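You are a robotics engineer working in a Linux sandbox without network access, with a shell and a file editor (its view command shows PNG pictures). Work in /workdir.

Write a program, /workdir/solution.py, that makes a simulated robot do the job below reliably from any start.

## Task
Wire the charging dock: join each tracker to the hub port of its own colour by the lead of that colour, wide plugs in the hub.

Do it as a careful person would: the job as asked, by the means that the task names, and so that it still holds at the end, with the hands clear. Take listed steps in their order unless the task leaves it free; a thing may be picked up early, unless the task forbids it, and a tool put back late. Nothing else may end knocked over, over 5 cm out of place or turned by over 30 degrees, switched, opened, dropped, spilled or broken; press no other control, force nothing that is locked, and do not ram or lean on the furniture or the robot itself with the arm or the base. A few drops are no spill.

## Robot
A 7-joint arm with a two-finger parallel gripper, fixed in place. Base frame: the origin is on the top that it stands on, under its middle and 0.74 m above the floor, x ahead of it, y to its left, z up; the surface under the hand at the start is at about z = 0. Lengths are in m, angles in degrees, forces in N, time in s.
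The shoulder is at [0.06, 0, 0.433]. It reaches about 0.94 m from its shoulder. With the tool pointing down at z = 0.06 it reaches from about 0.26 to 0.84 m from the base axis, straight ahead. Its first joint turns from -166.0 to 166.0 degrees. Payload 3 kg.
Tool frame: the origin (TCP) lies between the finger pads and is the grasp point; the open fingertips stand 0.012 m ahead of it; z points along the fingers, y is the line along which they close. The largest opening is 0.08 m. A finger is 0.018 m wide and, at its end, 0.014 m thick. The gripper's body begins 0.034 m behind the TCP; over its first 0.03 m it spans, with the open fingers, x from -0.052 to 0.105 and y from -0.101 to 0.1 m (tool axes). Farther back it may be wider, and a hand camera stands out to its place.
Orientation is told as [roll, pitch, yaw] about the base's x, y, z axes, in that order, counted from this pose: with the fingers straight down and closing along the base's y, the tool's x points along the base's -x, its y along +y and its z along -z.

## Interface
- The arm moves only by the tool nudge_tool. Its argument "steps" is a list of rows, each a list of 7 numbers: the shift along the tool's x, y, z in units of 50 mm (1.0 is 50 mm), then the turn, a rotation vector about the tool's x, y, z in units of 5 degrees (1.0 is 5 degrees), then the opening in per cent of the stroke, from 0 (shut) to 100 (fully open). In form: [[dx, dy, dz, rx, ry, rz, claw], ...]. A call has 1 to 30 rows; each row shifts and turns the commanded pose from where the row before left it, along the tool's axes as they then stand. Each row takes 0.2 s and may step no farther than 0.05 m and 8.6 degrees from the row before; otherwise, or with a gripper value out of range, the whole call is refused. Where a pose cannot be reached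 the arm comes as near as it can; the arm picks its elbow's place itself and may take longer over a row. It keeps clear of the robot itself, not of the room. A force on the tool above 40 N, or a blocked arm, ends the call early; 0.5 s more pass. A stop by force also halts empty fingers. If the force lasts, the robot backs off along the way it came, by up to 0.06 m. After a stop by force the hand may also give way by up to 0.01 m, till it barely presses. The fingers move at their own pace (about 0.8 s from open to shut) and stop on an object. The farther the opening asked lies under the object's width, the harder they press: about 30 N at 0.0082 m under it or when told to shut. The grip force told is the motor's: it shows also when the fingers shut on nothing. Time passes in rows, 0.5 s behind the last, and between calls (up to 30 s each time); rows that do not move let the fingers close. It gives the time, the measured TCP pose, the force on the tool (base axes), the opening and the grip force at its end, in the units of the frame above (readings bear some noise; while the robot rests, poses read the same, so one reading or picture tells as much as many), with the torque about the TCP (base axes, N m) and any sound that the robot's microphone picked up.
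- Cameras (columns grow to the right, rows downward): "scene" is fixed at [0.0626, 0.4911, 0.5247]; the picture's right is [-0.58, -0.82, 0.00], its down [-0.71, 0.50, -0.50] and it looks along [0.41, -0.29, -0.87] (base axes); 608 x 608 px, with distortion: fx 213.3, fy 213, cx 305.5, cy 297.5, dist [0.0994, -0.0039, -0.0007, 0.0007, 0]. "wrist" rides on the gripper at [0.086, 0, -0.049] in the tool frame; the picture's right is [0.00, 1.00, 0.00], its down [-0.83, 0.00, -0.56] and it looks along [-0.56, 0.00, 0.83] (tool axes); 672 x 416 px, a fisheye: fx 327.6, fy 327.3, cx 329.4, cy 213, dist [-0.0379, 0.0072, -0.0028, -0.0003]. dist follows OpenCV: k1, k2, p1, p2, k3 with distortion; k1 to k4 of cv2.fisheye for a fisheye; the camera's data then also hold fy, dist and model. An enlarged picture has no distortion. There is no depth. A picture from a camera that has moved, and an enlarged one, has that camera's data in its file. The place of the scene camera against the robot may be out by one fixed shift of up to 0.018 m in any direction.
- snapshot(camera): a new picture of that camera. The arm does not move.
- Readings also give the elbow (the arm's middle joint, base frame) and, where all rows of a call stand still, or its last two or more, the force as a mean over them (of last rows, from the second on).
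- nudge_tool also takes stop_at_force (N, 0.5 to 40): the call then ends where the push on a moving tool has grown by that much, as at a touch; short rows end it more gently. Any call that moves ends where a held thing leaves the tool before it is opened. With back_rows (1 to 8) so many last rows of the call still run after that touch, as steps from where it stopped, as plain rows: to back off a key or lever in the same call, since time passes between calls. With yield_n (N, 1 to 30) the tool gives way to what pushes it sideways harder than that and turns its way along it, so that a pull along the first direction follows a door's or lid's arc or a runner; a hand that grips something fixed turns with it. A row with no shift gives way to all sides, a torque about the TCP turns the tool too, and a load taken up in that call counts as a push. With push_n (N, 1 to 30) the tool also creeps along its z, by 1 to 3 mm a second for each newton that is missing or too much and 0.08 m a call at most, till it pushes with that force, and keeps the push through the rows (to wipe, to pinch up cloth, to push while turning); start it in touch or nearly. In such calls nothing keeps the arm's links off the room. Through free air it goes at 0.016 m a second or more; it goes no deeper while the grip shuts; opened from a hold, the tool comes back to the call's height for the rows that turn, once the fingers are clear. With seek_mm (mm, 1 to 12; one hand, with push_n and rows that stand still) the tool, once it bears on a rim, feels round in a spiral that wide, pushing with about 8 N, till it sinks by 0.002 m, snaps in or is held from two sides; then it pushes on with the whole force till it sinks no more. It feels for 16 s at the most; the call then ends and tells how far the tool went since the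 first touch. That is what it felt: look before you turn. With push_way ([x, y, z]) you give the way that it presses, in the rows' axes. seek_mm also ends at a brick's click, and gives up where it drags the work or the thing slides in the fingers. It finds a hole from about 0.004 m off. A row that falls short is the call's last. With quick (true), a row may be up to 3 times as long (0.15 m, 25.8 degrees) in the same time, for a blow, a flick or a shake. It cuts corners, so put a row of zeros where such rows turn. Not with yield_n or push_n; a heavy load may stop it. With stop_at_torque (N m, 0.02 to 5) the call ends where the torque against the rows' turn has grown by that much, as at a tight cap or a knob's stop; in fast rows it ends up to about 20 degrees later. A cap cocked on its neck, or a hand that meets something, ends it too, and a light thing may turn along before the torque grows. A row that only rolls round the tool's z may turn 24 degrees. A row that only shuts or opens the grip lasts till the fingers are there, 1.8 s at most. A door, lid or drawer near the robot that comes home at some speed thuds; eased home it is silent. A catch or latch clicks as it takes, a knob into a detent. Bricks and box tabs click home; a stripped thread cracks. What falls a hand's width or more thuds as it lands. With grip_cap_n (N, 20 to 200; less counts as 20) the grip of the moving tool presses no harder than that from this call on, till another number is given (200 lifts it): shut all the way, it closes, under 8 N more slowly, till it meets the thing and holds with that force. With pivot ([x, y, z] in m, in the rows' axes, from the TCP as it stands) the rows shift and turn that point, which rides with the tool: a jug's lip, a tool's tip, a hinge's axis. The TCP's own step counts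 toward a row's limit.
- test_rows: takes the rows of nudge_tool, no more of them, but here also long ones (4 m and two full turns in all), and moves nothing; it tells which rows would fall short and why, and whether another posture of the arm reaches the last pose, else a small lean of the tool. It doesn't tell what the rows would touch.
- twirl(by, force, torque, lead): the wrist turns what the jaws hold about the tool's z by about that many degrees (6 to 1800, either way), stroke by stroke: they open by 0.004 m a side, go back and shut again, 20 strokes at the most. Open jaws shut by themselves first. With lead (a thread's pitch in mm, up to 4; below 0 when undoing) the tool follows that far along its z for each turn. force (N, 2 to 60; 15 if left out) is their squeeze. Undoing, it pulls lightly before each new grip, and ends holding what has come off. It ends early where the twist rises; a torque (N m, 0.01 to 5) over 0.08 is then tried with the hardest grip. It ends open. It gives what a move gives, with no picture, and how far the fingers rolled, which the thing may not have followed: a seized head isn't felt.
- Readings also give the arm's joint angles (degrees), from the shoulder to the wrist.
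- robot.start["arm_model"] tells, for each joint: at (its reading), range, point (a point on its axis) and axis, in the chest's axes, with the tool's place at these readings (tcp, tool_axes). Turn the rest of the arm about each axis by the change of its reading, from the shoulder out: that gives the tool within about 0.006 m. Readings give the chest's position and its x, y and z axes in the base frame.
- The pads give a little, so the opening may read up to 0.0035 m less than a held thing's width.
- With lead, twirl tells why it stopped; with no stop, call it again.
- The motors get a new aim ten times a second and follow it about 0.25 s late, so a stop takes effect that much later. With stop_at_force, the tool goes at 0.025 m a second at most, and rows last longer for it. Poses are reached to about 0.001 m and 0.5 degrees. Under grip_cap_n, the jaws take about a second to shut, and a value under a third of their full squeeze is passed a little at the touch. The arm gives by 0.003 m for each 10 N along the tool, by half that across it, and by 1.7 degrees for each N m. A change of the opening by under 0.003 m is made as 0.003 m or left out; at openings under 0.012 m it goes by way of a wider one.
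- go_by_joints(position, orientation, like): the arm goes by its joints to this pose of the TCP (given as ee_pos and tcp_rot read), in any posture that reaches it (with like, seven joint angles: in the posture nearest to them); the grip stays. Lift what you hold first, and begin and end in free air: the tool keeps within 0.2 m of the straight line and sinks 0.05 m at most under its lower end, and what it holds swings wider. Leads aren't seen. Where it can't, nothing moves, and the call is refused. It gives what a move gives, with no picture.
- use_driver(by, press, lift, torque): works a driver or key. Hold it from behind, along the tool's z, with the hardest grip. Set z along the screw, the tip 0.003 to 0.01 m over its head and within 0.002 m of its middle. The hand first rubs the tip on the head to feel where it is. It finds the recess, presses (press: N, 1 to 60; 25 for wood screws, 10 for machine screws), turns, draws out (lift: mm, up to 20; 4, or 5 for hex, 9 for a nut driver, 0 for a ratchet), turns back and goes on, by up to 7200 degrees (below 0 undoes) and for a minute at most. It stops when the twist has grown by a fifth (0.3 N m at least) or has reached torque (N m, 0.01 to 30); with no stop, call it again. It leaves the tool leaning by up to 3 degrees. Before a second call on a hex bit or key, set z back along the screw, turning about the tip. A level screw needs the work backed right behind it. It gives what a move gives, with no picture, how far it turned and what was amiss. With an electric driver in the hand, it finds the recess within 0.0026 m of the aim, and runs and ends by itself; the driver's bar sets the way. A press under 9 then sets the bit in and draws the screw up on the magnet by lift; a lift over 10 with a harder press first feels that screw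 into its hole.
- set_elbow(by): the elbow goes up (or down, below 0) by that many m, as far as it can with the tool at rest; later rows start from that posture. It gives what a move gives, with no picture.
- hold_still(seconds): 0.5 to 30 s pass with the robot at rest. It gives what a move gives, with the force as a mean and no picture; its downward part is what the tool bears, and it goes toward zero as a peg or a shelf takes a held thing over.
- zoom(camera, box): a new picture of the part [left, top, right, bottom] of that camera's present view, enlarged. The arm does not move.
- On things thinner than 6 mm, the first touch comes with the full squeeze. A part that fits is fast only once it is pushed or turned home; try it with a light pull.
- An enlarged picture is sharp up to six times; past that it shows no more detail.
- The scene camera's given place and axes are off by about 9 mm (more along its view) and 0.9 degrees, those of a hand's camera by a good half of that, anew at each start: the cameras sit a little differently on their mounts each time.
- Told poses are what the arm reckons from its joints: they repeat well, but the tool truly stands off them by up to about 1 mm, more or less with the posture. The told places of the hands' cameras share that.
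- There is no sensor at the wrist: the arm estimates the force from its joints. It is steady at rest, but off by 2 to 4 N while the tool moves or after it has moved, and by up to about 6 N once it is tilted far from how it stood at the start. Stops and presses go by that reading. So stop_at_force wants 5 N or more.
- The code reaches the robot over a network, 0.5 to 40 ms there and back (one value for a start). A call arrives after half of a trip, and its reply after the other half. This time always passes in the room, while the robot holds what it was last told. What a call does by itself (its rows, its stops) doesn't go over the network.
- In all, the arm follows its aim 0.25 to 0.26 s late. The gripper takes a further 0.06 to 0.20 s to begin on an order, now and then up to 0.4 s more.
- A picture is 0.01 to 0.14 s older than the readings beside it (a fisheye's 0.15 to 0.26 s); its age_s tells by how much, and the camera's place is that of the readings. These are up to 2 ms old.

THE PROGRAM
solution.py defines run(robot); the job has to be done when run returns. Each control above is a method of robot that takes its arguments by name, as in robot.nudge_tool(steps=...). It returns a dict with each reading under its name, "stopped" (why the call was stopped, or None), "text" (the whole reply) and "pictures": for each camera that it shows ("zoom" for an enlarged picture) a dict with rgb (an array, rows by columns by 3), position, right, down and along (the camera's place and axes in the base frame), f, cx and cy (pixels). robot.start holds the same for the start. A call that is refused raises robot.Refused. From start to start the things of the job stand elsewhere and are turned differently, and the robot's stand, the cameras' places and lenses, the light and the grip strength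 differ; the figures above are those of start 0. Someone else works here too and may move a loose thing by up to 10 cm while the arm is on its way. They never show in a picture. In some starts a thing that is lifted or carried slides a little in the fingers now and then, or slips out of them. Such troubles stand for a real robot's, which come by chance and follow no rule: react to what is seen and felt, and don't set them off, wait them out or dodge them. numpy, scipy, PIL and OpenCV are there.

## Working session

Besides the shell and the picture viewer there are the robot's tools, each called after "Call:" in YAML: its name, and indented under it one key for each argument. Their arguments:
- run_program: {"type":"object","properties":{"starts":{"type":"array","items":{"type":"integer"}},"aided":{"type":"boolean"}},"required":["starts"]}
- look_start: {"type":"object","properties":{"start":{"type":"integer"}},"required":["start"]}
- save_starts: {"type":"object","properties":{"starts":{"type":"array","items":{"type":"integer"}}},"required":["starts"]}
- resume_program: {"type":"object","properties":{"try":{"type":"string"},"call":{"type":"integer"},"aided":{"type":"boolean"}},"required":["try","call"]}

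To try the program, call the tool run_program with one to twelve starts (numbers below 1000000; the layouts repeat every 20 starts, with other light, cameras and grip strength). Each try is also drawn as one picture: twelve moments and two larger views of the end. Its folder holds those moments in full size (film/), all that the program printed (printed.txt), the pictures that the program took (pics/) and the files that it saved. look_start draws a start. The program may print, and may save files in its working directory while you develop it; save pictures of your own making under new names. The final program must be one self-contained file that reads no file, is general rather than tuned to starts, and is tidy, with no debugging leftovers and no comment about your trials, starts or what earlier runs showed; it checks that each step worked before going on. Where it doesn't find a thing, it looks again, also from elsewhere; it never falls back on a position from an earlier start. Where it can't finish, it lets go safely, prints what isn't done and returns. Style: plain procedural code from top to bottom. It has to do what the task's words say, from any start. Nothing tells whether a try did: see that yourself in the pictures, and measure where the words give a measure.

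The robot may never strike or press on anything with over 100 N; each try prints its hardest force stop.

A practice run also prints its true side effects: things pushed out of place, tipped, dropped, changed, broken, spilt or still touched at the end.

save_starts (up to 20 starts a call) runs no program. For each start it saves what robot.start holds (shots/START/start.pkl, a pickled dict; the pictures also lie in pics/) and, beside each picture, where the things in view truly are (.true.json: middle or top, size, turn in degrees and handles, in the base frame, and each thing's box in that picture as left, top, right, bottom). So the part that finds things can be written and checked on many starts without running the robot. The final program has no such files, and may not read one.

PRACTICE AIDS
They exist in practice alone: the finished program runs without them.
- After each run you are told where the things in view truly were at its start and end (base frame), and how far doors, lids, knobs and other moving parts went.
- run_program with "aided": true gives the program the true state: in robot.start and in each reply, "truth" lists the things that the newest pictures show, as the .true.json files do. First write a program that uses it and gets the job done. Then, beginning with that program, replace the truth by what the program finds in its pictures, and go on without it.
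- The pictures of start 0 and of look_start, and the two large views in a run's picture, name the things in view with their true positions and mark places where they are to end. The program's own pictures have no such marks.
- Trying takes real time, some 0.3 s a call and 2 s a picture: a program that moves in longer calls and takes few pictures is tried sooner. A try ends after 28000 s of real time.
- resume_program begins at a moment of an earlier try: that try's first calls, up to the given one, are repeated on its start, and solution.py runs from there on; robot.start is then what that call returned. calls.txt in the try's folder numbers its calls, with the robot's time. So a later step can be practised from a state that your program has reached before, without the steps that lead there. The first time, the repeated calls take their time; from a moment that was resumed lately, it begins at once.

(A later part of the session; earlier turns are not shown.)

```bash
cd /workdir && cat src/g_run.py dev/harness.py dev/mk.sh
```

```text
# ---------------------------------------------------------------- handling plugs

def let_go(arm):
    """Open just enough, and draw the fingers straight up."""
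    move(arm, leg(opening=max(arm["width"] + 0.004, 0.012)))
    fly(arm, leg(arm["aim"] + 0.014 * UP, step=0.007), leg(above(arm["aim"]), step=0.025))


def come_down(arm, path, axes, opening=None):
    """Lower the fingertips along a path, feeling the way over the last part. Gives the height by which they fell short."""
    places = [tcp_of(tip, axes) for tip in path]
    hover = above(places[0], CARRY_Z if beyond_the_dock(path[0], axes) else max(0.057, places[0][2] + 0.02))
    if not fly(arm, *rise(arm), leg(above(places[0]), axes, opening, step=0.035), leg(hover, step=0.02)):
        return np.inf
    move(arm, *[leg(place, step=0.005) for place in places], stop_at_force=7)
    miss = arm["pos"] - places[-1]
    return miss[2] if np.linalg.norm(miss[:2]) < 0.003 else np.inf


def holds_as_meant(arm, bench, plug, hold):
    """Whether the fingers' width is that of the part that they were to close on, with nothing caught beside it."""
    widths = [BODY[kind][0] for kind in missing(bench, plug["colour"])]
    spans = {"body": [(width - 0.0018, width + 0.0004) for width in widths], "collar": [(0.0035, 0.0062)],
             "any": [(0.0004, max(widths) + 0.0004)], "cord": [(0.0004, 0.003)]}
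    return any(least < arm["width"] < most for least, most in spans[hold])


def take(arm, bench, plug, grip):
    """Close the fingers on a plug and draw it clear. False, with the hand up again, where they hold nothing or too much."""
    left = come_down(arm, grip["path"], grip["axes"], grip["opening"])
    if left < (0.0045 if bench["tries"][plug["colour"], plug["kind"]] < 4 else 0.014):
        if grip["run-in"].any():
            move(arm, leg(tcp_of(grip["tip"], grip["axes"]) + UP * max(left, 0), grip["axes"], step=0.005), stop_at_force=12)
        move(arm, leg(opening=0))
        grip["tip"] = arm["pos"] + FINGERTIP * arm["axes"][:, 2]
        if holds_as_meant(arm, bench, plug, grip["hold"]):
            if not grip["way out"].any() or fly(arm, leg(arm["aim"] + grip["way out"] + 0.002 * UP, step=0.008)):
                return True
        print("take failed", round(left * 1000, 1), arm["width"])  #dbg
        move(arm, leg(opening=grip["opening"]))
    else: print("take failed", round(left * 1000, 1))  #dbg
    fly(arm, leg(arm["aim"] + 0.014 * UP, step=0.007), leg(above(arm["aim"]), step=0.02))
    return False


def free_spots(arm, bench, plug):
    """Poses (x, y, yaw) for laying a plug down, the best first: clear of other leads, and where its own cord lets it lie."""
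    colour = plug["colour"]
    crowd = cv2.blur(np.max([layer * (0.4 if name == colour else 1) for name, layer in bench["map"].items()], 0), (46, 56))
    ends = seats(bench, colour) + [other["pose"][0] for other in bench["plugs"] if other["colour"] == colour]
    end = ends[0] if ends else arm["pos"][0]
    chance = np.random.default_rng(bench["tries"][colour, plug["kind"]])
    spots = []
    for x, y in itertools.product(np.arange(-0.26, 0.24, 0.015), (0.06, 0.08, 0.10, 0.12)):
        if abs(x - end) < 0.22:
            price = 30 * sample(crowd, (np.array([[x, y + 0.005]]) - MAP_CORNER) / MAP_CELL)[0] + 0.6 * chance.random() \
                + 6 * np.hypot(x - arm["pos"][0], y - arm["pos"][1]) + 3 * abs(x - bench["ports"][colour, plug["kind"]]) \
                + sum(covering(bench, name, {"pose": (x, y)}) for name in COLOURS if len(seats(bench, name)) == 2) \
                + 3 * np.exp(-((x - end) / 0.04) ** 2)
            splay = np.arctan2(x - end - (0.06 if plug["kind"] == "wide" else -0.06), 0.13)
            spots += [(price + abs(turn - splay) + 0.5 * abs(turn), x, y, WAY_YAW + turn) for turn in np.arange(-3, 4) * 0.3]
    return [spot[1:] for spot in sorted(spots)]


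def put_down(arm, bench, plug, grip):
    """Lay the held plug on a free part of the bench."""
    height = grip["tip"][2] - plug["pose"][2] + LYING_Z
    askew = plug["pose"][3] - grip["yaw"]
    if grip["hold"] == "cord":
        reach = spin(-grip["yaw"] * UP) @ (plug["pose"][:3] - grip["tip"])
    else:
        askew = np.pi * round(askew / np.pi)
        reach = -grip["place"] * heading(askew)
    tip, axes = above(grip["tip"], height), grip["axes"]
    refused = set()
    for x, y, yaw in free_spots(arm, bench, plug):
        to = above(np.array([x, y, 0]) - spin((yaw - askew) * UP) @ reach, height)
        to_axes = tool_axes(heading(yaw - askew), grip["tilt"], grip["roll"] * (grip["hold"] != "body"))
        if yaw in refused or not hand_clear(arm, bench, to, to_axes, 0.022):
            continue
        if in_reach(arm, (above(arm["aim"]), arm["aim_axes"]), (above(to), to_axes), (tcp_of(to, to_axes), to_axes)):
            tip, axes = to, to_axes
            plug = dict(plug, pose=np.array([x, y, LYING_Z, yaw, 0]))
            break
        refused.add(yaw)
    print("put down", (plug["pose"][:2] * 1000).round(), round((np.degrees(plug["pose"][3]) + 270) % 360 - 180))  #dbg
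    come_down(arm, [tip], axes)
    let_go(arm)
    bench["plugs"].append(plug)


def see_in_hand(arm, bench, plug, expected, disturbed):
    """The kind and pose of the held plug, which should be near the expected pose. None where no picture shows it.

    It is taken to lie level, unless it has been disturbed or the picture plainly tells otherwise."""
    view = look(arm, 200, (330, 290))
    white = plug["colour"] == "white"
    evidence = lead_evidence(view, 0.085)["light" if white else plug["colour"]]
    fits = []
    for kind in missing(bench, plug["colour"]):
        if arm["width"] < 0.009 or abs(arm["width"] - BODY[kind][0]) < 0.002:
            outline = plug_outline(*BODY[kind], 0.0004 * (arm["width"] > 0.009))
            gaps = (0.002, 0.001, 0.0005, 0.0003)
            score, level = fit_plug(view, evidence, outline, expected, [0.0015, 0.005, 0, 0.05, 0], gaps, 0.002, white)
            free_score, free = fit_plug(view, evidence, outline, level, [0.001, 0.004, 0.004, 0.04, 0.15], gaps, 0.004, white)
            print("in hand", kind, round(score, 2), ((level - expected) * 1000).round(1), round(free_score, 2), ((free - expected) * 1000).round(1))  #dbg
            fits.append((free_score, kind, free) if free_score > score + (0 if disturbed else 0.15) else (score, kind, level))
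    score, kind, pose = max(fits, key=lambda fit: fit[0], default=(0, None, None))
    return (kind, pose) if score > 0.6 else None


def press(arm):
    """Push the held plug straight on until it bears hard, and ease off again. Tells whether it snapped home."""
    start = arm["pos"]
    move(arm, leg(start + 0.02 * WAY, step=0.004), stop_at_force=35)
    snapped = "snap" in arm["heard"]
    arm["aim"], arm["aim_axes"] = arm["pos"], arm["axes"]
    return snapped


def push_home(arm, seated_at):
    """From just before the port, feel the plug in and press. Seated_at is where the TCP would then be.

    Tells whether the plug went in, and whether it was heard to snap."""
    move(arm, leg(rows=3), push_n=25, seek_mm=3.5, push_way=(arm["aim_axes"].T @ WAY).tolist())
    arm["aim"], arm["aim_axes"] = arm["pos"], arm["axes"]
    short = arm["pos"][1] - seated_at[1]
    print("seek", arm["heard"], round(short * 1000, 1), arm["reply"].get("the tool went since the first touch"))  #dbg
    if "snap" in arm["heard"]:
        return True, True
    return (True, press(arm)) if abs(short) < 0.005 else (False, False)


def plug_in(arm, bench, plug, grip):
    """Carry the held plug to its port, push it home, let go and look. False, still holding it, where it didn't go in."""
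    axes = carry_axes(grip)
    home = tcp_of(seated_tip(bench, plug, grip), axes)
    if not fly(arm, leg(above(arm["aim"]), step=0.02), leg(above(home - 0.04 * WAY), axes, step=0.03), leg()):
        return False
    offset = np.array([bench["ports"][plug["colour"], plug["kind"]], SEATED_Y, PORT_Z]) - home
    for attempt in range(2):
        seen = holds_as_meant(arm, bench, plug, grip["hold"]) and see_in_hand(arm, bench, plug, np.r_[arm["pos"] + offset, WAY_YAW, 0], attempt)
        if not seen:
            return False
        kind, pose = seen
        port = plug["colour"], kind
        # The turn that levels the plug and points it into the port, and where that leaves its middle from the TCP.
        turn = plug_frames(np.r_[0, 0, 0, WAY_YAW, 0]).T @ plug_frames(pose)
        offset, axes = turn @ (pose[:3] - arm["pos"]), turn @ arm["axes"]
        home = np.array([bench["ports"][port], SEATED_Y, PORT_Z]) - offset
        if not hand_clear(arm, bench, home + FINGERTIP * axes[:, 2], axes, arm["width"]):
            return False
        before = home - WAY * (TIP[kind] - SEATED_Y + 0.0025)
        if fly(arm, leg(before - 0.006 * WAY + 0.02 * UP, axes, step=0.02), leg(before - 0.004 * WAY, step=0.008), leg(before)):
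            went_in, snapped = push_home(arm, home)
            if went_in:
                let_go(arm)
                bench["seated"].add(port)
                look_at_seat(arm, bench, port, 0.003 if snapped else 0.0018)
                return True
        fly(arm, leg(before - 0.004 * WAY, axes, step=0.006), leg(above(home - 0.04 * WAY), step=0.02), leg())
    return False


def deliver(arm, bench, plug, grip):
    """Bring the held plug into its port if it is held for that, else to a better place on the bench."""
    bench["plugs"] = [other for other in bench["plugs"] if other is not plug]
    if grip["hold"] in ("body", "collar") and plug_in(arm, bench, plug, grip):
        return
    if arm["width"] > 0.0004:
        put_down(arm, bench, plug, grip)
    else:
        let_go(arm)


def handle(arm, bench, plug):
    """One try at a loose plug."""
    seen = inspect(arm, bench, plug)
    if seen:
        plug, view, evidence = seen
        bench["tries"][plug["colour"], plug["kind"]] += 1
        print("=====", plug["colour"], plug["kind"], round(plug["score"], 2), (plug["pose"][:2] * 1000).round(1), round((np.degrees(plug["pose"][3]) + 270) % 360 - 180), plug["on edge"], round(plug["wideness"], 2))  #dbg
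        grip = plan_grip(arm, bench, plug, view, evidence)
        if grip and take(arm, bench, plug, grip):
            deliver(arm, bench, plug, grip)


def reseat(arm, bench, port):
    """One try at a plug that stands proud of its port: press it in, or on every other try draw it out and plug it in anew."""
    bench["tries"][port] += 1
    pose = look_at_seat(arm, bench, port)
    if port not in bench["proud"]:
        return
    print("=====", *port, "proud")  #dbg
    bench["seated"].remove(port)
    bench["reseated"][port] += 1
    anew = bench["reseated"][port] % 2 == 0
    plug = {"colour": port[0], "kind": port[1], "pose": pose, "score": 1.0}
    tip = above(pose[:3] + COLLAR_HOLD * WAY, PORT_Z - 0.0025)
    grip = {"hold": "collar", "place": COLLAR_HOLD, "tilt": 7, "roll": 0, "yaw": WAY_YAW, "axes": tool_axes(WAY, 7),
            "opening": 0.0125, "tip": tip, "path": [tip], "run-in": np.zeros(3), "way out": -0.02 * anew * WAY}
    if take(arm, bench, plug, grip):
        if anew:
            bench["proud"].remove(port)
            deliver(arm, bench, plug, grip)
            return
        press(arm)
        let_go(arm)
    bench["seated"].add(port)
    look_at_seat(arm, bench, port)


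def find_ports(arm):
    """The ports' places, measured anew where the first pictures of the dock don't agree."""
    for afresh in (False, True, True):
        hub = search_hub(arm, afresh)
        ports = hub and measure_dock(arm, hub)
        if ports:
            return ports
    return None


def run(robot):
    arm = {"robot": robot, "mount": np.zeros(7), "opening": 0.08, "origin": np.zeros(3), "frame": np.eye(3), "popped": False}
    note(arm, robot.start)
    ports = find_ports(arm)
    if ports is None:
        print("Not done: the dock's ports were not found, so no lead is plugged in.")
        return
    print(ports)  #dbg
    bench = {"ports": ports, "seated": set(), "proud": set(), "plugs": [], "tries": dict.fromkeys(ports, 0),
             "reseated": dict.fromkeys(ports, 0), "map": {colour: np.zeros(MAP_SHAPE, np.float32) for colour in COLOURS}}
    arm["opening"] = 0.022
    survey(arm, bench)
    surveys, checked = 0, False
    for _ in range(90):
        proud = [port for port in sorted(bench["proud"]) if bench["reseated"][port] < 4]
        plug = next_plug(bench)
        lost = len(ports) - len(bench["seated"]) - len(bench["plugs"])
        if arm["popped"] or not (plug or proud or checked):
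            check_seats(arm, bench)
            checked = True
        elif lost and surveys < (1 if plug else 3):
            survey(arm, bench, closely=surveys > 0)
            surveys += 1
        elif proud or plug:
            seated = len(bench["seated"])
            reseat(arm, bench, proud[0]) if proud else handle(arm, bench, plug)
            checked = False
            if len(bench["seated"]) > seated or not bench["plugs"]:
                surveys = 0
        else:
            break
        if arm["reply"]["t"] > LIMIT: break  #dbg
    fly(arm, *rise(arm), leg(np.array([0.0, 0.15, 0.18]), tool_axes(WAY, 30)))
    look(arm)  #dbg
    left = [f"{kind} {colour}" for colour, kind in ports if (colour, kind) not in bench["seated"] - bench["proud"]]
    print("Not done: these plugs are not in their ports: " + ", ".join(left) if left else "All five leads are plugged in.")
LIMIT = 420  #dbg


import pickle as _pickle, time as _time
_inner = run
np.set_printoptions(suppress=True, linewidth=200, legacy='1.25')
LOG = []
class _Spy:
    def __init__(s, robot):
        s._r = robot; s.start = robot.start; s.Refused = robot.Refused; s.n = 0; s.truth = {}
        s.f = open('log.pkl', 'wb'); _pickle.dump(('start', {}, robot.start), s.f); s.keep(robot.start)
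    def keep(s, r):
        for t in r.get('truth', []) or []: s.truth[t['name']] = t
    def __getattr__(s, name):
        f = getattr(s._r, name)
        def call(**kw):
            r = f(**kw); s.n += 1; s.keep(r)
            q = dict(r); q['pictures'] = {c: {k: v for k, v in p.items() if k != 'rgb'} for c, p in r.get('pictures', {}).items()}
            _pickle.dump((name, kw, q), s.f); s.f.flush()
            if 'ee_pos' in r:
                print('  #%d' % s.n, r['t'], r['ee_pos'], r['tcp_rot'], 'F', r['force'], 'w', r['gripper_width'], r['grasp_force'], [round(j) for j in r['joint angles']], r.get('heard', ''), r['stopped'] or '', file=s.out)
            else: print('  #%d' % s.n, name, kw if name != 'test_rows' else r['text'], file=s.out)
            s.out.flush()
            return r
        return call
def run(robot):
    import builtins
    spy = _Spy(robot); spy.out = open('trace.txt', 'w'); plain = builtins.print
    def both(*a, **k):
        if 'file' in k: return plain(*a, **k)
        plain(*a, file=spy.out); spy.out.flush()
        if str(a[0]).startswith(('Not', 'All')): plain(*a)
    globals()['print'] = both
    t0 = _time.time()
    try: _inner(spy)
    finally: plain('real s', round(_time.time() - t0), 'cpu', round(_time.process_time(), 1))
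#!/bin/bash
cd /workdir; cat src/[a-z]_*.py "$@" dev/harness.py > solution.py; python3 -m py_compile solution.py && wc -l solution.py
```

```bash
cd /workdir && cat dev/phys.py dev/fake.py dev/fv.sh dev/ff.py dev/cv.py dev/mont.py
```

```text
"""My own rough cable model, for comparing handling orders."""
import sys,glob,time,pickle,os; sys.path.insert(0,'dev')
import numpy as np, mujoco, cv2
from scipy.spatial.transform import Rotation as Rot
cv2.setNumThreads(1)
PORTS={('green','wide'):-0.058,('red','wide'):-0.029,('yellow','wide'):0,('white','wide'):0.029,('blue','wide'):0.058,('green','narrow'):-0.262,('white','narrow'):-0.19,('blue','narrow'):-0.118,('red','narrow'):0.118,('yellow','narrow'):0.19}
RGB={'red':(220,50,45),'yellow':(230,200,30),'green':(40,160,50),'blue':(40,100,220),'white':(235,235,235)}
CAX=np.array([[0.0,1.0,0.0],[-0.8274,0.0,-0.5616],[-0.5616,0.0,0.8274]]).T
TD=np.diag([-1.,1,-1]); W={'wide':.0079,'narrow':.0059}; TP={'wide':.0225,'narrow':.020}
PAR=dict(EI=2.8e-4,rho=0.016,plug=0.0075,mu=0.5,tau=0.08,rest=1.0,fl=0.0,N=17,L=0.34,dt=0.004)
def layouts():
    if os.path.exists('dev/layouts.pkl'): return pickle.load(open('dev/layouts.pkl','rb'))
    from lay import layout
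    known={2:(.275,.271),4:(.375,.271),5:(.375,.271),6:(.325,.221),9:(.275,.221),14:(.375,.271),16:(.375,.271),17:(.375,.271)}
    out={}
    for n in range(20):
        d,hx,fy,_=layout(n); hx,fy=known.get(n,(hx,fy))
        out[n]=(hx,fy,{(c,k):(d[f'{k} {c} plug']['centre'][0]-hx,d[f'{k} {c} plug']['centre'][1]-fy,np.radians(d[f'{k} {c} plug']['yaw']+90)) for c,k in PORTS})
    pickle.dump(out,open('dev/layouts.pkl','wb')); return out
def plug_xml(c,k,s,P):
    w=W[k]; m=P['plug']
    return f'<geom name="{c}{k}" type="box" size=".013 {w} .0045" mass="{m}" class="l"/><geom type="box" pos="{s*(TP[k]+.013)/2} 0 0" size="{(TP[k]-.013)/2} {w-.002} .002" mass="{m/5}" class="t"/><geom type="capsule" fromto="{-s*.014} 0 0 {-s*.020} 0 0" size=".0027" mass="{m/10}" class="l"/>'
def build(cols,hx,fy,P):
    N=P['N']; l=P['L']/N; k=P['EI']/l; x=''; eq=''
    for c in cols:
        s=f'<body name="{c}wide"><freejoint/>'+plug_xml(c,'wide',-1,P)
        J=f'<joint type="ball" stiffness="{k}" damping="{k*P["tau"]}" frictionloss="{P["fl"]}" armature="2e-7" %s/>'
        for i in range(N): s+=f'<body name="{c}{i}" pos="{.0225 if i==0 else l} 0 0">'+J%''+f'<geom type="capsule" fromto="0 0 0 {l} 0 0" size=".0018" mass="{P["rho"]*l}" class="l"/>'
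        s+=f'<body name="{c}narrow" pos="{l+.0225} 0 0">'+J%'pos="-.0225 0 0"'+plug_xml(c,'narrow',1,P)+'</body>'*(N+2); x+=s
        for kk in W: eq+=f'<weld name="{c}{kk}" site1="s{c}{kk}" site2="p{c}{kk}" active="false" solref=".008 1" solimp=".9995 .9999 .001" torquescale="1"/>'
        x=x.replace(f'<geom name="{c}wide"',f'<site name="p{c}wide" euler="0 0 180"/><geom name="{c}wide"').replace(f'<geom name="{c}narrow"',f'<site name="p{c}narrow"/><geom name="{c}narrow"')
        x+=''.join(f'<site name="s{c}{kk}" pos="{PORTS[c,kk]} .0140 .034" euler="0 0 -90"/>' for kk in W)
    dock='<geom class="d" pos="0 -.0505 .028" size=".078 .05 .028"/><geom class="d" pos="-.036 -.03 .003" size=".265 .036 .003"/>'+''.join(f'<geom class="d" pos="{u} -.0325 .028" size=".032 .032 .027"/>' for (c,kk),u in PORTS.items() if kk=='narrow')
    dock+=f'<geom class="d" pos="-.433 .172 .053" size=".045 .043 .053"/><geom class="d" pos="-.48 .1 .005" size=".135 .12 .005"/><geom class="d" pos="{.055-hx} {.12-fy} .08" size=".1 .1 .02"/>'
    fing=''.join(f'<body name="f{s}" gravcomp="1"><joint name="f{s}" type="slide" axis="0 {s} 0" range="0 .04" damping="60" armature="1"/><geom class="h" pos="0 {s*.007} .003" size=".009 .007 .009"/><geom class="h" pos="0 {s*.0115} -.020" size=".0095 .009 .014" friction=".4"/></body>' for s in (-1,1))
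    return mujoco.MjModel.from_xml_string(f'''<mujoco><size memory="60M"/><option timestep="{P['dt']}" integrator="implicitfast" cone="elliptic" impratio="5" iterations="25" tolerance="1e-6" jacobian="sparse"/>
<default><geom solref=".004 1" solimp=".97 .995 .0005" friction="{P['mu']} .003 .0001"/><default class="l"><geom contype="1" conaffinity="15"/></default><default class="t"><geom contype="8" conaffinity="0"/></default>
<default class="d"><geom type="box" contype="2" conaffinity="0"/></default><default class="h"><geom type="box" contype="4" conaffinity="10" friction="1.0 .005 .0001" condim="4" mass=".03" priority="1" solimp=".995 .9995 .0005"/></default></default>
<worldbody><geom name="table" type="box" pos="-.21 -.1 -.05" size=".5 .35 .05" contype="3" conaffinity="8"/><geom type="plane" pos="0 0 -.74" size="3 3 1" contype="2" conaffinity="8"/>{dock}{x}
<body name="hand" gravcomp="1">{''.join(f'<joint name="{n}" type="slide" axis="{a}" damping="250"/>' for n,a in zip("xyz",("1 0 0","0 1 0","0 0 1")))}{''.join(f'<joint name="{n}" axis="{a}" damping="1.8" armature=".01"/>' for n,a in zip("cba",("0 0 1","0 1 0","1 0 0")))}
<inertial pos="0 0 0" mass="1" diaginertia=".003 .003 .003"/><body name="tool" quat="0 0 1 0" gravcomp="1"><geom class="h" pos="0 0 -.064" size=".024 .1 .03" friction=".4"/><geom class="h" pos=".085 0 -.06" size=".02 .022 .018" friction=".4"/>{fing}</body></body></worldbody>
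<equality>{eq}<joint joint1="f1" joint2="f-1" solref=".004 1" solimp=".99 .999 .001"/></equality>
<actuator>{''.join(f'<position joint="{n}" kp="5000"/>' for n in "xyz")}{''.join(f'<position joint="{n}" kp="34"/>' for n in "cba")}<position joint="f1" kp="6000" forcerange="-12 12"/></actuator></mujoco>''')
class World:
    def __init__(s,n,seed=0,cols=None,**par):
        s.P=P=dict(PAR,**par); s.hx,s.fy,pl=layouts()[n%20]; s.cols=cols or list(RGB); s.rg=rg=np.random.default_rng(seed)
        s.m=m=build(s.cols,s.hx,s.fy,P); s.d=d=mujoco.MjData(m); N=P['N']; l=P['L']/N
        for j,c in enumerate(rg.permutation(s.cols)):
            x,y,h=pl[c,'wide']; a=m.jnt_qposadr[m.body(c+'wide').jntadr[0]]
            if seed: x,y=x+rg.normal()*.004,max(y+rg.normal()*.004,.03)
            d.qpos[a:a+3]=x,y,.005+.0065*j; d.qpos[a+3:a+7]=np.cos((h+np.pi)/2),0,0,np.sin((h+np.pi)/2)
            ang=np.clip(((np.arange(N)+.5)*l-(P['L']-.094)/2)/.03,0,np.pi); dd=np.diff(np.r_[0,ang,np.pi])
            for i,t in enumerate(dd):
                d.qpos[a+7+4*i:a+11+4*i]=np.cos(t/2),0,0,np.sin(t/2); t*=P['rest']; m.qpos_spring[a+7+4*i:a+11+4*i]=np.cos(t/2),0,0,np.sin(t/2)
        s.q=m.joint('x').qposadr[0]; s.v=m.joint('x').dofadr[0]; s.eq={(c,k):m.equality(c+k).id for c in s.cols for k in W}; s.heard=''
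        s.hg=set(np.where(m.geom_contype==4)[0]); s.ip=s.v; s.pull={k:0 for k in s.eq}; s.hold={k:rg.uniform(5,9) for k in s.eq}
        s.jump(np.array([0,.15,.2]),Rot.from_euler('ZYX',[90,30,0],degrees=True).as_matrix()@TD,.03); s.run(.6)
    def six(s,p,A):
        e=Rot.from_matrix(A@TD).as_euler('ZYX'); e[0]=(e[0]+np.radians(60))%(2*np.pi)-np.radians(60); return np.r_[p,e]
    def jump(s,p,A,w):
        s.d.ctrl[:6]=s.d.qpos[s.q:s.q+6]=s.six(p,A); s.d.ctrl[6]=s.d.qpos[s.q+6]=s.d.qpos[s.q+7]=w/2; s.d.qvel[s.v:]=0; mujoco.mj_forward(s.m,s.d)
    def pose(s): q=s.d.qpos[s.q:s.q+6]; return q[:3].copy(),Rot.from_euler('ZYX',q[3:]).as_matrix()@TD
    def width(s): return max(0,s.d.qpos[s.q+6]+s.d.qpos[s.q+7])
    def force(s): return -s.d.qfrc_constraint[s.v:s.v+3]
    def touching(s): g=s.d.contact.geom; return bool(np.isin(g,list(s.hg)).any())
    def run(s,T,to=None,w=None,stop=None):
        d=s.d; n=max(1,int(round(T/.02))); c0=d.ctrl[:6].copy(); sub=int(round(.02/s.P['dt']))
        for i in range(n):
            if to is not None: d.ctrl[:6]=c0+(to-c0)*(i+1)/n
            if w is not None: d.ctrl[6]+=np.clip((w/2 if w>1e-4 else -.003)-d.ctrl[6],-.001,.001)
            mujoco.mj_step(s.m,d,sub)
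            for k,e in s.eq.items():
                if d.eq_active[e] and k!=getattr(s,'fresh',None):
                    r=np.where((d.efc_type==0)&(d.efc_id==e))[0]; f=np.linalg.norm(d.efc_force[r[:3]])
                    s.pull[k]+=.4*(f-s.pull[k])
                    if s.pull[k]>s.hold[k]*(1 if s.width()<.017 or d.qpos[s.q+2]>.07 else 5) and (abs(d.efc_force[r[2]])<.8*f or d.qpos[s.q+2]>.06): d.eq_active[e]=0; s.heard+='pop'; s.pull[k]=0; print('   [pop]',k)
            if stop and stop(): return False
        return True
    def plug(s,c,k):
        t=s.d.site('p'+c+k); return t.xpos.copy(),t.xmat.reshape(3,3).copy()
    def brief(s,c,k):
        p,R=s.plug(c,k); return np.r_[p[:2]*1000,(np.degrees(np.arctan2(R[1,0],R[0,0]))+270)%360-180]
    def cord(s,c):
        p,R=s.plug(c,'narrow'); return np.array([s.d.body(f'{c}{i}').xpos for i in range(s.P['N'])]+[p-R[:,0]*.0225])
    def paint(s,proj,eye,shape,f):
        im=np.full(shape+(3,),(185,190,205),np.uint8); B=lambda *a:np.array(np.meshgrid(*a)).reshape(3,-1).T
        def poly(Q,col,convex=True):
            p,z=proj(Q)
            if (z>.008).any(): cv2.fillConvexPoly(im,cv2.convexHull(np.clip(p[z>.008]*16,-4e5,4e5).astype(np.int32)),col,cv2.LINE_AA,4)
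        poly(B(np.linspace(-.7,.29,34),np.linspace(-.3,.25,23),[0]),(150,150,147))
        poly(B([-.3,.23],[-.07,.006],[0,.006]),(60,60,65))
        poly(B([-.078,.078],[-.1,0],[.006,.056]),(105,108,118))
        for (c,k),u in PORTS.items():
            if k=='narrow': poly(B([u-.032,u+.032],[-.064,0],[.006,.055]),(70,70,76))
        for (c,k),u in PORTS.items(): poly(B([u-.011,u+.011],[-.022,-.002] if k=='wide' else [-.04,-.02],[.056]),RGB[c])
        it=[]
        for c in s.cols:
            C=s.cord(c); C=np.vstack([C[:1],np.c_[.75*C[:-1]+.25*C[1:],.25*C[:-1]+.75*C[1:]].reshape(-1,3),C[-1:]])
            for a,b in zip(C,C[1:]): it.append(((a[2]+b[2])/2+.0018,np.vstack([a+OCT,b+OCT]),RGB[c]))
            for k in W:
                p,R=s.plug(c,k); w=W[k]
                it.append((p[2]+.002,B([.013,TP[k]],[-w+.002,w-.002],[-.0015,.0015])@R.T+p,(100,100,100)))
                it.append((p[2]+.0021,np.vstack([OCT*[0,1.85,1.85]-[.013,0,0],OCT*[0,1.3,1.3]-[.0225,0,0]])@R.T+p,RGB[c]))
                it.append((p[2]+.0035,B([-.013,.013],[-w,w],[-.0037,.0037])@R.T+p,RGB[c]))
        p,A=s.pose(); h=s.width()/2+.0002
        for sd in (-1,1): it.append((p[2]-.012,B([-.009,.009],[sd*h,sd*(h+.014)],[-.03,.012])@A.T+p,(40,40,42)))
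        for _,Q,col in sorted(it,key=lambda t:t[0]): poly(Q,col)
        return im
    def top(s):
        return s.paint(lambda Q:(np.c_[(.30-Q[:,0])*900,(Q[:,1]+.035)*900],np.ones(len(Q))),None,(290,600),0)
OCT=np.array([[np.cos(a)*np.cos(b),np.sin(a)*np.cos(b),np.sin(b)] for a in np.arange(8)*np.pi/4 for b in (-.8,0,.8)]+[[0,0,1],[0,0,-1]])*.0018
"""Run the program's sources on my own cable model. usage: fake.py OUTDIR START..."""
import sys; sys.path.insert(0,'dev')
import os; os.environ['OMP_NUM_THREADS']=os.environ['OPENBLAS_NUM_THREADS']='1'
from phys import *
import contextlib,traceback
np.set_printoptions(suppress=True,linewidth=170,legacy='1.25')
class Robot:
    Refused=Exception
    def __init__(s,n):
        rg=np.random.default_rng(n); f=rg.uniform(.8,1.25) if n>=20 else 1
        s.w=w=World(n,seed=n//20*n,EI=PAR['EI']*f); s.o=np.array([w.hx,w.fy,0]); s.p,s.A=w.pose(); s.t=0; s.n=0; s.op=.03; s.film=[]; s.hard=0; s.start=s.rep(); s.pops=0
    def rep(s,stopped=None,quiet=False):
        w=s.w; p,A=w.pose(); F=w.force(); s.n+=1; wd=w.width(); wd=wd-.0007 if s.op==0 and wd>.008 else wd-.0008 if s.op==0 and wd>.004 else max(0,wd-.002) if s.op==0 else wd
        r=dict(t=round(s.t,1),ee_pos=(p+s.o).tolist(),tcp_rot=Rot.from_matrix(A@TD).as_euler('xyz',degrees=True).tolist(),force=F.tolist(),gripper_width=round(wd,4),stopped=stopped,text='')
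        if w.heard: r['heard']=w.heard; s.pops+=w.heard.count('pop')
        print('  #%d %.0f'%(s.n,s.t),(p*1000).round(1),np.round(r['tcp_rot']),'F',F.round(),'w',round(wd*1000,1),w.heard,stopped or ''); w.heard=''; return r
    def test_rows(s,steps):
        A=s.A; ok=True; h=None
        for r in steps:
            A=A@Rot.from_rotvec(np.radians(np.array(r[3:6])*5)).as_matrix(); g=np.degrees(np.arctan2(A[1,0],A[0,0]))
            h=(g+252)%360-252 if h is None else h+(g-h+180)%360-180; ok&=-195<h<50
        return {'text':'every row is in reach' if ok else 'would fall short'}
    def held(s):
        w=s.w; p,A=w.pose()
        if s.op>0 or w.width()<.002: return None
        k=min(w.eq,key=lambda k:np.linalg.norm(w.plug(*k)[0]-p-A[:,2]*.008-A[:,0]*.008)); return k if np.linalg.norm(w.plug(*k)[0]-p)<.05 else None
    def near_port(s,k):
        w=s.w; p,R=w.plug(*k); tip=p+R[:,0]*TP[k[1]]
        for q,u in PORTS.items():
            e=np.array([u,0,.034])-tip
            if q[1]==k[1] and np.hypot(e[0],e[2])<.0037 and e[1]>-.008 and R[1,0]<-.975 and abs(R[2,2])>.96: return q,e
        return None,None
    def nudge_tool(s,steps,stop_at_force=None,push_n=None,seek_mm=None,push_way=None,**o):
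        assert 1<=len(steps)<=30; w=s.w; s.t+=.5; d=w.d
        if seek_mm:
            s.t+=3; k=s.held(); q,e=s.near_port(k) if k else (None,None)
            if q is None or q!=k:
                w.run(.2); print('   [no port]',k,q); return s.rep()
            w.run(.2,d.ctrl[:6]+np.r_[e*[1,0,1],0,0,0]); p,R=w.plug(*k)
            w.run(.5,d.ctrl[:6]+np.r_[0,.0138-p[1],0,0,0,0],stop=lambda:np.linalg.norm(w.force())>15); w.run(.1); p,R=w.plug(*k); s.p,s.A=w.pose()
            if p[1]<.0155:
                w.fresh=k; w.m.site_quat[w.m.site('s'+k[0]+k[1]).id]=Rot.from_matrix(Rot.from_euler('z',-90,degrees=True).as_matrix()*[1,np.sign(R[2,2]),np.sign(R[2,2])]).as_quat(scalar_first=True)
                d.eq_active[w.eq[k]]=1; w.heard+='snap'; w.run(.1); return s.rep('it sank')
            d.ctrl[:6]=w.six(s.p,s.A); return s.rep('it sank')
        P=[]; p,A=s.p,s.A
        for r in steps:
            r=np.array(r); assert np.linalg.norm(r[:3])<=1.0001 and np.linalg.norm(r[3:6])*5<=8.6 and 0<=r[6]<=100.001,r
            p=p+A@r[:3]*.05; A=A@Rot.from_rotvec(np.radians(r[3:6]*5)).as_matrix(); P.append((p,A,r[6]*.0008,np.linalg.norm(r[:3])*.05))
        F0=w.force(); lim=lambda:np.linalg.norm(w.force())>40 or (stop_at_force and np.linalg.norm(w.force()-F0)>stop_at_force)
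        had=s.op==0 and w.width()>.003; ran=False; sink=np.zeros(3)
        for p,A,op,dist in P:
            T=max(.2,dist/.025) if stop_at_force else .2
            if dist<1e-6 and abs(op-s.op)>1e-4: T=max(.2,abs(op-w.width())*10+.25)
            s.t+=T; s.op=op; here=d.qpos[w.q+2]
            if min(here,p[2])>.062 and not w.touching() and w.calm>.4: w.jump(p,A,op); s.p,s.A=p,A; continue
            if push_n: way=A@np.array(push_way if push_way is not None else [0,0,1]); sink=sink+way*np.clip(push_n-w.force()@way,-8,8)*.0002; p=p+sink
            ran=True; w.calm=0 if w.touching() else w.calm+T
            if not w.run(T*(.5 if stop_at_force else 1),w.six(p,A),op,lim):
                f=np.linalg.norm(w.force()); s.hard=max(s.hard,f); s.p,s.A=w.pose(); w.run(.15,w.six(s.p,s.A)); return s.rep('the force on the tool changed' if f<40 else 'passed its limit')
            s.p,s.A=p,A
            if had and op==0 and w.width()<.001: return s.rep('the held thing left the tool')
        if ran: w.run(.2,w=s.op)
        w.fresh=getattr(w,'fresh',None) if s.op==0 else None
        return s.rep()
    def snapshot(s,camera): return {'pictures':{'wrist':s.zoom(camera,[128,0,544,416])['pictures']['zoom']}}
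    def zoom(s,camera,box):
        p,A=s.w.pose(); c=p+A@np.array([0.0855,0.0,-0.0495]); A=A@CAX; dx,dy=((box[0]+box[2])/2-330)/327,((box[1]+box[3])/2-213)/327; A=A@Rot.from_rotvec([-dy,dx,0]).as_matrix(); f=336/np.tan((box[2]-box[0])/2/327)
        def proj(Q): q=(Q-c)@A; return q[:,:2]/np.maximum(q[:,2:],1e-3)*f+335.5,q[:,2]
        s.t+=.7; return {'pictures':{'zoom':dict(position=c+s.o,right=A[:,0],down=A[:,1],along=A[:,2],f=f,cx=335.5,cy=335.5,rgb=s.w.paint(proj,c,(672,672),f))}}
World.calm=1
def one(out,n,code):
    t0=time.time(); G={}
    with open(f'{out}/{n}.txt','w',buffering=1) as f, contextlib.redirect_stdout(f):
        r=Robot(n); exec(compile(code,'solution.py','exec'),G); G["LIMIT"]=int(os.environ.get("LIMIT",1200))
        G['find_ports']=lambda arm:(G['work_from'](arm,r.o,np.eye(3)),dict(PORTS))[1]
        def in_hand(arm,bench,plug,expected,*_):
            for k in G['missing'](bench,plug['colour']):
                p,R=r.w.plug(plug['colour'],k); pose=np.r_[p,np.arctan2(R[1,0],R[0,0]),np.arcsin(R[2,0])]; e=pose-expected
                if np.linalg.norm(e[:3])<.014 and abs(e[3])<.25 and abs(e[4])<.45 and abs(R[2,1])<.3: print('in hand',k,(e*1000).round(1)); return k,pose+r.w.rg.normal(size=5)*[.0003,.001,.001,.01,.02]
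        G['see_in_hand']=in_hand
        def shot(label):
            im=r.w.top()[:,:,::-1].copy(); cv2.putText(im,f'{len(r.film)} {label}',(5,282),0,.6,(0,0,0),2); r.film.append(im)
        def pr(*a,**k):
            if str(a[0]).startswith('====='): shot(f'{a[1]} {a[2]}'); a=(a[0],len(r.film)-1)+a[1:]
            print(*a,**k)
        G['print']=pr; err=''
        try: G['run'](r)
        except Exception: traceback.print_exc(file=f); err='ERROR'
        shot('end')
    F=r.film; pickle.dump([cv2.imencode('.png',i)[1] for i in F],open(f'{out}/{n}.pkl','wb'))
    left=[c[0]+k[0] for (c,k),e in r.w.eq.items() if not r.w.d.eq_active[e]]
    print(n,'OK ' if not left else 'FAIL '+' '.join(left),err,'ops',len(F)-1,'pops',r.pops,'t %.0f hard %.0f cpu %.0f'%(r.t,r.hard,time.time()-t0),flush=True)
if __name__=='__main__':
    out=sys.argv[1]; os.makedirs(out,exist_ok=True); code=''.join(open(f).read() for f in sorted(glob.glob('src/[a-z]_*.py'))); open(out+'/code.py','w').write(code)
    from multiprocessing import Pool
    with Pool(2,maxtasksperchild=1) as p: p.starmap(one,[(out,int(n),code) for n in sys.argv[2:]],1)
#!/bin/bash
# compact stand-in trace
grep -v '^  #' $1/$2.txt | grep -v '^in hand\|^seek snap\|^{\|^survey\|^seat' | awk '/^=====/{printf "\n%s ", substr($0,7); next}{printf "| %s ", $0}' | sed 's/  */ /g; s/ False//; s/step \[-\?0. -\?0.\] //; s/out \[-\?0. -\?0.\] //; s/ refused 0//; s/run-in 0 //; s/roll 0 //; s/turn 0 //' | cut -c1-${3:-230}; echo
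import sys,pickle,cv2,numpy as np
# film of a stand-in run: ff.py DIR START [first [count]]
F=[cv2.imdecode(i,1) for i in pickle.load(open(f'{sys.argv[1]}/{sys.argv[2]}.pkl','rb'))]
a=int(sys.argv[3]) if len(sys.argv)>3 else 0; F=F[a:a+(int(sys.argv[4]) if len(sys.argv)>4 else 15)]
while len(F)%3: F.append(0*F[0])
cv2.imwrite('/tmp/m.png',cv2.resize(np.vstack([np.hstack(F[i:i+3]) for i in range(0,len(F),3)]),None,fx=.8,fy=.8,interpolation=cv2.INTER_AREA))
import sys,re
# compact trace view: run, section pattern
txt=open(sys.argv[1]+'/trace.txt').read().split('===== ')
for sec in txt[1:]:
    if not any(sec.startswith(p) for p in sys.argv[2:]): continue
    for l in sec.split('\n'):
        if ' zoom ' in l or 'snapshot' in l: continue
        m=re.match(r'\s+#(\d+) ([\d.]+) \[(.*?)\] \[(.*?)\] F \[(.*?)\] w ([\d.]+) ([\d.]+) \[(.*?)\](.*)',l)
        if m:
            p=' '.join('%.1f'%(float(x)*1000) for x in m[3].split(','))
            print('#'+m[1],p,'|',m[4].replace(',',''),'|F',m[5].replace(',',''),'|w%.1f'%(float(m[6])*1000),m[9].strip()[:70])
        else: print(re.sub(r'array|np.float64|\s+(?=\s)','',l)[:170])
import sys; sys.path.insert(0,'dev')
from load import *
run=sys.argv[1]; L=load(run)
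ims=[]
for a in sys.argv[2:]:
    n=int(a)
    while not any('file' in p for p in L[n][2].get('pictures',{}).values()) or L[n][0] not in('zoom','snapshot'): n+=1
    p=list(L[n][2]['pictures'].values())[0]
    im=cv2.imread(p['file']); s=600/im.shape[0]; im=cv2.resize(im,(600,600),interpolation=cv2.INTER_AREA)
    cv2.putText(im,'#%d'%n,(5,22),0,0.8,(0,0,255),2); ims.append(im)
c=min(3,len(ims))
while len(ims)%c: ims.append(0*ims[0])
cv2.imwrite('/tmp/m.png',np.vstack([np.hstack(ims[i:i+c]) for i in range(0,len(ims),c)]))
```

```bash
cd /workdir && cat src/d_plugs.py; dev/fv.sh /tmp/f1 1 | cut -c1-200 | head -150
```

```text
# ---------------------------------------------------------------- seeing plugs

def plug_frames(poses):
    """For poses (x, y, z, yaw, pitch) of a plug's body: its axes toward the tip, to the side and up, as rows."""
    cy, sy, cp, sp = np.cos(poses[..., 3]), np.sin(poses[..., 3]), np.cos(poses[..., 4]), np.sin(poses[..., 4])
    return np.stack([np.stack(row, -1) for row in ((cp * cy, cp * sy, sp), (-sy, cy, 0 * cy), (-sp * cy, -sp * sy, cp))], -2)


@functools.lru_cache(maxsize=None)
def plug_outline(width, thickness, pinch=0.0):
    """Points on the outline of a plug's body and collar, for each side that it is seen from, and their normals.

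    Pinch is how much of the body's rear half the pads hide on either side."""
    half, top = width / 2, thickness / 2 - 0.0008
    points = np.zeros((3, 3, 32, 3))
    for ahead, aside in itertools.product((-1, 0, 1), repeat=2):
        marks = []
        for side in (-1, 1):
            level = -top if side == aside else top
            marks += [(a, side * (half - pinch * (a < 0.002)), level) for a in np.linspace(-0.011, 0.011, 7)]
            marks += [(a, side * (0.0034 + (a - SHOULDER) / 9), 0) for a in (-0.016, -0.018, -0.020)]
            marks += [(SHOULDER, side * (half - b), -top if ahead < 0 else top) for b in (0.0014, 0.0018, 0.0022)]
            marks += [(-SHOULDER, side * b * half, 0.0005 if ahead > 0 else top) for b in (0.15, 0.4, 0.6)]
        points[ahead + 1, aside + 1] = marks
    normals = [normal for side in (-1, 1) for normal in [(0, side, 0)] * 10 + [(-1, 0, 0)] * 3 + [(1, 0, 0)] * 3]
    return points, np.array(normals, float)


def plug_scores(view, evidence, outline, poses, gap, either_way=False):
    """How well the picture shows a plug at each pose, up to 1, by probes that gap inside and outside its outline."""
    frames = plug_frames(poses)
    toward = np.einsum("nij,nj->ni", frames, unit(view["centre"] - poses[:, :3]))
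    facing = (toward[:, :2] > 0.1).astype(int) - (toward[:, :2] < -0.1) + 1
    points, normals = outline[0][facing[:, 0], facing[:, 1]], outline[1]
    probes = np.concatenate([points - normals * gap, points + normals * gap], 1)
    inner, outer = np.split(sample(evidence, project(view, probes @ frames + poses[:, None, :3])), 2, 1)
    contrast = np.abs(inner - outer) if either_way else inner - outer
    return np.tanh(1.5 * np.maximum(contrast, -0.2)).mean(1) / np.tanh(1.5)


def softened(view, evidence, point, blur):
    """The part of the evidence round a point, blurred by that length, with the view that belongs to it."""
    scale = view["focal"] / ((point - view["centre"]) @ view["axes"][:, 2])
    shrink = max(1.0, blur * scale / 2)
    half = int(0.04 * scale / shrink)
    corner = project(view, point) - half * shrink
    part = cv2.warpAffine(evidence, np.c_[np.eye(2) * shrink, corner], (2 * half, 2 * half),
                          flags=cv2.INTER_LINEAR | cv2.WARP_INVERSE_MAP, borderMode=cv2.BORDER_REPLICATE)
    part_view = dict(view, focal=view["focal"] / shrink, cx=(view["cx"] - corner[0]) / shrink, cy=(view["cy"] - corner[1]) / shrink)
    return part_view, cv2.GaussianBlur(part, (0, 0), max(0.3, blur * scale / shrink))


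def fit_plug(view, evidence, outline, pose, spread, gaps, stiffness=0.0, either_way=False):
    """The best pose near the given one, by random search in a shrinking cloud: (score, pose)."""
    random = np.random.default_rng(0)
    first, free = pose, np.asarray(spread, float)
    spread = np.diag(free ** 2)
    for gap in gaps:
        soft = softened(view, evidence, pose[:3], 0.5 * gap)
        for _ in range(2):
            poses = random.multivariate_normal(pose, spread, 50 * np.count_nonzero(free), method="eigh")
            scores = plug_scores(*soft, outline, poses, gap, either_way)
            best = poses[np.argsort(stiffness * (((poses - first) / (free + 1e-9)) ** 2).sum(1) - scores)[:len(poses) // 10]]
            pose, spread = best.mean(0), 0.3 * spread + np.cov(best.T)
    return float(plug_scores(view, evidence, outline, pose[None], 0.0008, either_way)[0]), pose


def lead_evidence(view, distance):
    """For each colour a picture that is 0 on the bench and about 1 on a lead of that colour at that distance."""
    scale = view["focal"] / distance
    image = cv2.GaussianBlur(balanced(view["rgb"]), (0, 0), 0.7)
    hue, strength, value = cv2.split(cv2.cvtColor(image, cv2.COLOR_RGB2HSV))
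    strength = np.maximum(strength * np.clip(value / 40, 0, 1) - 0.08, 0)
    near = np.ones((int(0.0015 * scale) | 1,) * 2, np.uint8)
    coloured = strength / np.maximum(cv2.dilate(strength, near), 0.25)
    evidence = {name: coloured * (np.abs((hue - own + 180) % 360 - 180) < 25) for name, own in HUES.items()}
    light = np.log(image.min(2) + 8)
    size = max(8, int(len(light) / scale / 0.002))
    small, taken = (cv2.resize(a, (size, size), interpolation=cv2.INTER_AREA) for a in (light, coloured))
    bench = np.maximum(cv2.morphologyEx(small + 9 * (taken > 0.1).astype(np.float32), cv2.MORPH_OPEN, np.ones((13, 13), np.uint8)),
                       cv2.medianBlur((small * 40).astype(np.uint8), 21) / np.float32(40))
    above = np.maximum(light - cv2.resize(bench, light.shape[::-1]) - 0.03, 0) * (strength < 0.1)
    evidence["white"] = above / np.maximum(cv2.dilate(above, near), 0.13)
    evidence["light"] = light / 0.2
    return evidence


def hide(view, image, corners):
    """Blank the part of a picture that a convex body with these corners covers."""
    pixels = np.clip(project(view, np.asarray(corners)), -8000, 8000).astype(np.int32)
    cv2.fillConvexPoly(image, cv2.convexHull(pixels), 0)


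def box_corners(xs, ys, zs):
    return np.array(list(itertools.product(xs, ys, zs)), float)


def bench_evidence(view):
    """The evidence of a picture from above; its layer clear is 0 where the dock or the hand hides the bench."""
    evidence = lead_evidence(view, view["centre"][2])
    clear = np.ones_like(evidence["light"])
    hide(view, clear, box_corners((-0.30, 0.30), (-0.2, 0.0005), (0, HUB_TOP)))
    hide(view, clear, box_corners((-0.05, 0.011), (-0.11, 0.11), (-0.03, 0.013)) @ view["tool_axes"].T + view["tool"])
    return dict(evidence, clear=clear)


def find_plugs(view, evidence, colour, seats):
    """The loose plugs that the evidence of one colour shows; seats are the places of this colour's seated plugs."""
    loose = evidence[colour] * evidence["clear"]
    for x in seats:
        hide(view, loose, box_corners((x - 0.009, x + 0.009), (0, 0.032), (0.030, 0.038)))
    scale = view["focal"] / view["centre"][2]
    solid = (cv2.GaussianBlur(loose, (0, 0), 0.0006 * scale) > 0.5).astype(np.uint8)
    depth = cv2.distanceTransform(solid, cv2.DIST_L2, 3) / scale
    turns, shifts = (g.ravel() for g in np.meshgrid(np.radians(np.arange(0, 360, 10)), np.arange(-3, 4) * 0.003))
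    thinner = 0.0004 + 1.2 / scale if colour == "white" else -0.0004
    found = []
    for _ in range(10 if colour == "white" else 4):
        row, column = np.unravel_index(depth.argmax(), depth.shape)
        if depth[row, column] < 0.0034:
            break
        cv2.circle(depth, (int(column), int(row)), int(0.016 * scale), 0, -1)
        point = on_level(view, [column, row], 0.007)
        poses = np.c_[point[:2] + shifts[:, None] * np.c_[np.cos(turns), np.sin(turns)], 0 * turns + LYING_Z, turns, 0 * turns]
        soft = softened(view, loose, point, 0.001)
        fits = {}
        for shape, (width, thickness) in BODY.items():
            outline = plug_outline(round(width - thinner, 4), thickness)
            scores = plug_scores(*soft, outline, poses, 0.002)
            fits[shape] = (0.0, None)
            if scores.max() > 0.4:
                fits[shape] = fit_plug(view, loose, outline, poses[scores.argmax()], [0.0015, 0.0015, 0, 0.08, 0], (0.0012, 0.0006))
        shape = max(fits, key=lambda name: fits[name][0])
        if fits[shape][0] > 0.4:
            found.append({"colour": colour, "score": fits[shape][0], "pose": fits[shape][1], "on edge": shape == "on edge",
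                          "wideness": fits["wide"][0] - fits["narrow"][0]})
    return found

0 green narrow 1.0 [-72.6 83.1] 16 -0.42 | grip body at 0 tilt 14 open 18 price 0.00 | put down [-125. 120.] -17 
1 green narrow 1.0 [-130. 119.3] -18 -0.52 | grip body at 0 tilt 25 open 18 run-in 21 price 2.25 
2 green wide 1.0 [-38.6 89.9] 64 0.44 | grip body at 0 tilt 14 roll -4 open 22 price 0.12 
3 red narrow 1.0 [166.1 52.4] -9 -0.51 | grip body at 0 tilt 14 open 18 price 0.00 
4 red wide 1.0 [232.7 39.9] 22 0.43 | grip collar at -23 tilt 7 open 22 price 0.50 
5 red wide 1.0 [-0.3 58.8] -60 0.44 | grip collar at -23 tilt 7 turn -8 roll 8 open 26 price 0.82 | take failed 0.0 0.0106 
6 red wide 1.0 [ 1.2 63.1] -64 0.44 | grip collar at -23 tilt 7 turn -8 roll 8 open 26 run-in 23 price 1.45 | take failed -0.0 0.0107 
7 red wide 1.0 [ 5.4 66.1] -66 0.44 | grip collar at -23 tilt 7 turn -8 roll 8 open 26 run-in 12 price 1.92 | take failed -0.0 0.0156 
8 yellow narrow 0.91 [48.2 63.8] 4 -0.44 | grip body at 0 tilt 25 open 18 run-in 21 price 0.86 
9 yellow wide 0.87 [121.1 65.8] -70 0.19 | grip collar at -23 tilt 7 roll 8 open 12 run-in -1 step [11. -5.] out [38. 14.] price 2.04 | take failed 0.0 0.0034 
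10 yellow wide 0.94 [118.9 64.3] -68 0.3 | grip collar at -23 tilt 7 roll 8 open 12 run-in -2 step [11. -5.] out [37. 15.] price 1.72 | take failed 0.0 0 
11 yellow wide 0.87 [129. 65.5] -69 0.28 | grip collar at -23 tilt 7 roll 8 open 12 run-in -2 out [28. 11.] price 0.92 | take failed 0.0 0 
12 yellow wide 0.87 [125.6 55.5] -62 0.44 | grip collar at -23 tilt 7 turn -8 roll 8 open 26 run-in -2 out [28. 15.] price 1.31 | take failed 0.0 0 
13 blue wide 1.0 [-114. 60.8] 4 0.31 | grip body at 0 tilt 14 open 22 price 0.00 
14 blue wide 0.91 [-25.4 31. ] 46 0.34 
15 blue wide 0.88 [-25.5 31. ] 46 0.32 
16 blue wide 0.91 [-25.4 30.9] 46 0.35 | grip cord at -52 tilt 20 roll -3 open 12 step [24. 1.] out [-43. 41.] price 4.80 | [pop] ('green', 'wide') | take failed inf 
17 green wide 1.0 [-60.1 23.3] 30 0.44 | grip cord at -40 tilt 20 open 12 out [-30. 52.] price 8.84 | put down [-155. 80.] 17 
18 green wide 1.0 [-123.2 79.1] 42 0.44 | grip body at 0 tilt 25 roll -4 open 22 run-in 31 price 1.33 
19 yellow wide 0.87 [123.1 52. ] -60 0.25 | grip collar at -23 tilt 7 roll 8 open 12 run-in -2 out [29. 17.] price 1.56 
20 yellow wide 1.0 [146.8 58. ] -63 0.44 | grip body at 0 tilt 14 roll 11 open 22 out [7. 4.] price 0.42 
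21 red wide 1.0 [61.3 21.6] -32 0.41 | grip collar at -23 tilt 7 roll 8 open 12 run-in -2 price 1.56 | take failed -0.0 0.0098 
22 yellow wide 0.96 [60. 67.8] -71 0.46 | grip body at 0 tilt 7 turn -10 roll 8 open 27 run-in 11 price 1.24 | put down [ -5. 100.] -52 
23 yellow wide 0.94 [ 36.5 111.3] -91 0.35 | grip body at 1 tilt 35 open 22 price 0.39 | take failed 8.1 0 
24 red wide 0.99 [72.1 37.1] -39 0.44 | grip collar at -23 tilt 7 turn 8 roll 4 open 26 price 0.82 
25 blue narrow 1.0 [-186.2 37.1] 48 -0.42 | grip body at 0 tilt 14 roll -11 open 18 run-in 10 price 1.61 
26 white wide 0.96 [-216.4 21.8] 13 0.35 | grip body at 0 tilt 14 roll -4 open 22 price 0.12 | Not done: these plugs are not in their ports: wide red, wide yellow, wide blue, narrow white 
```

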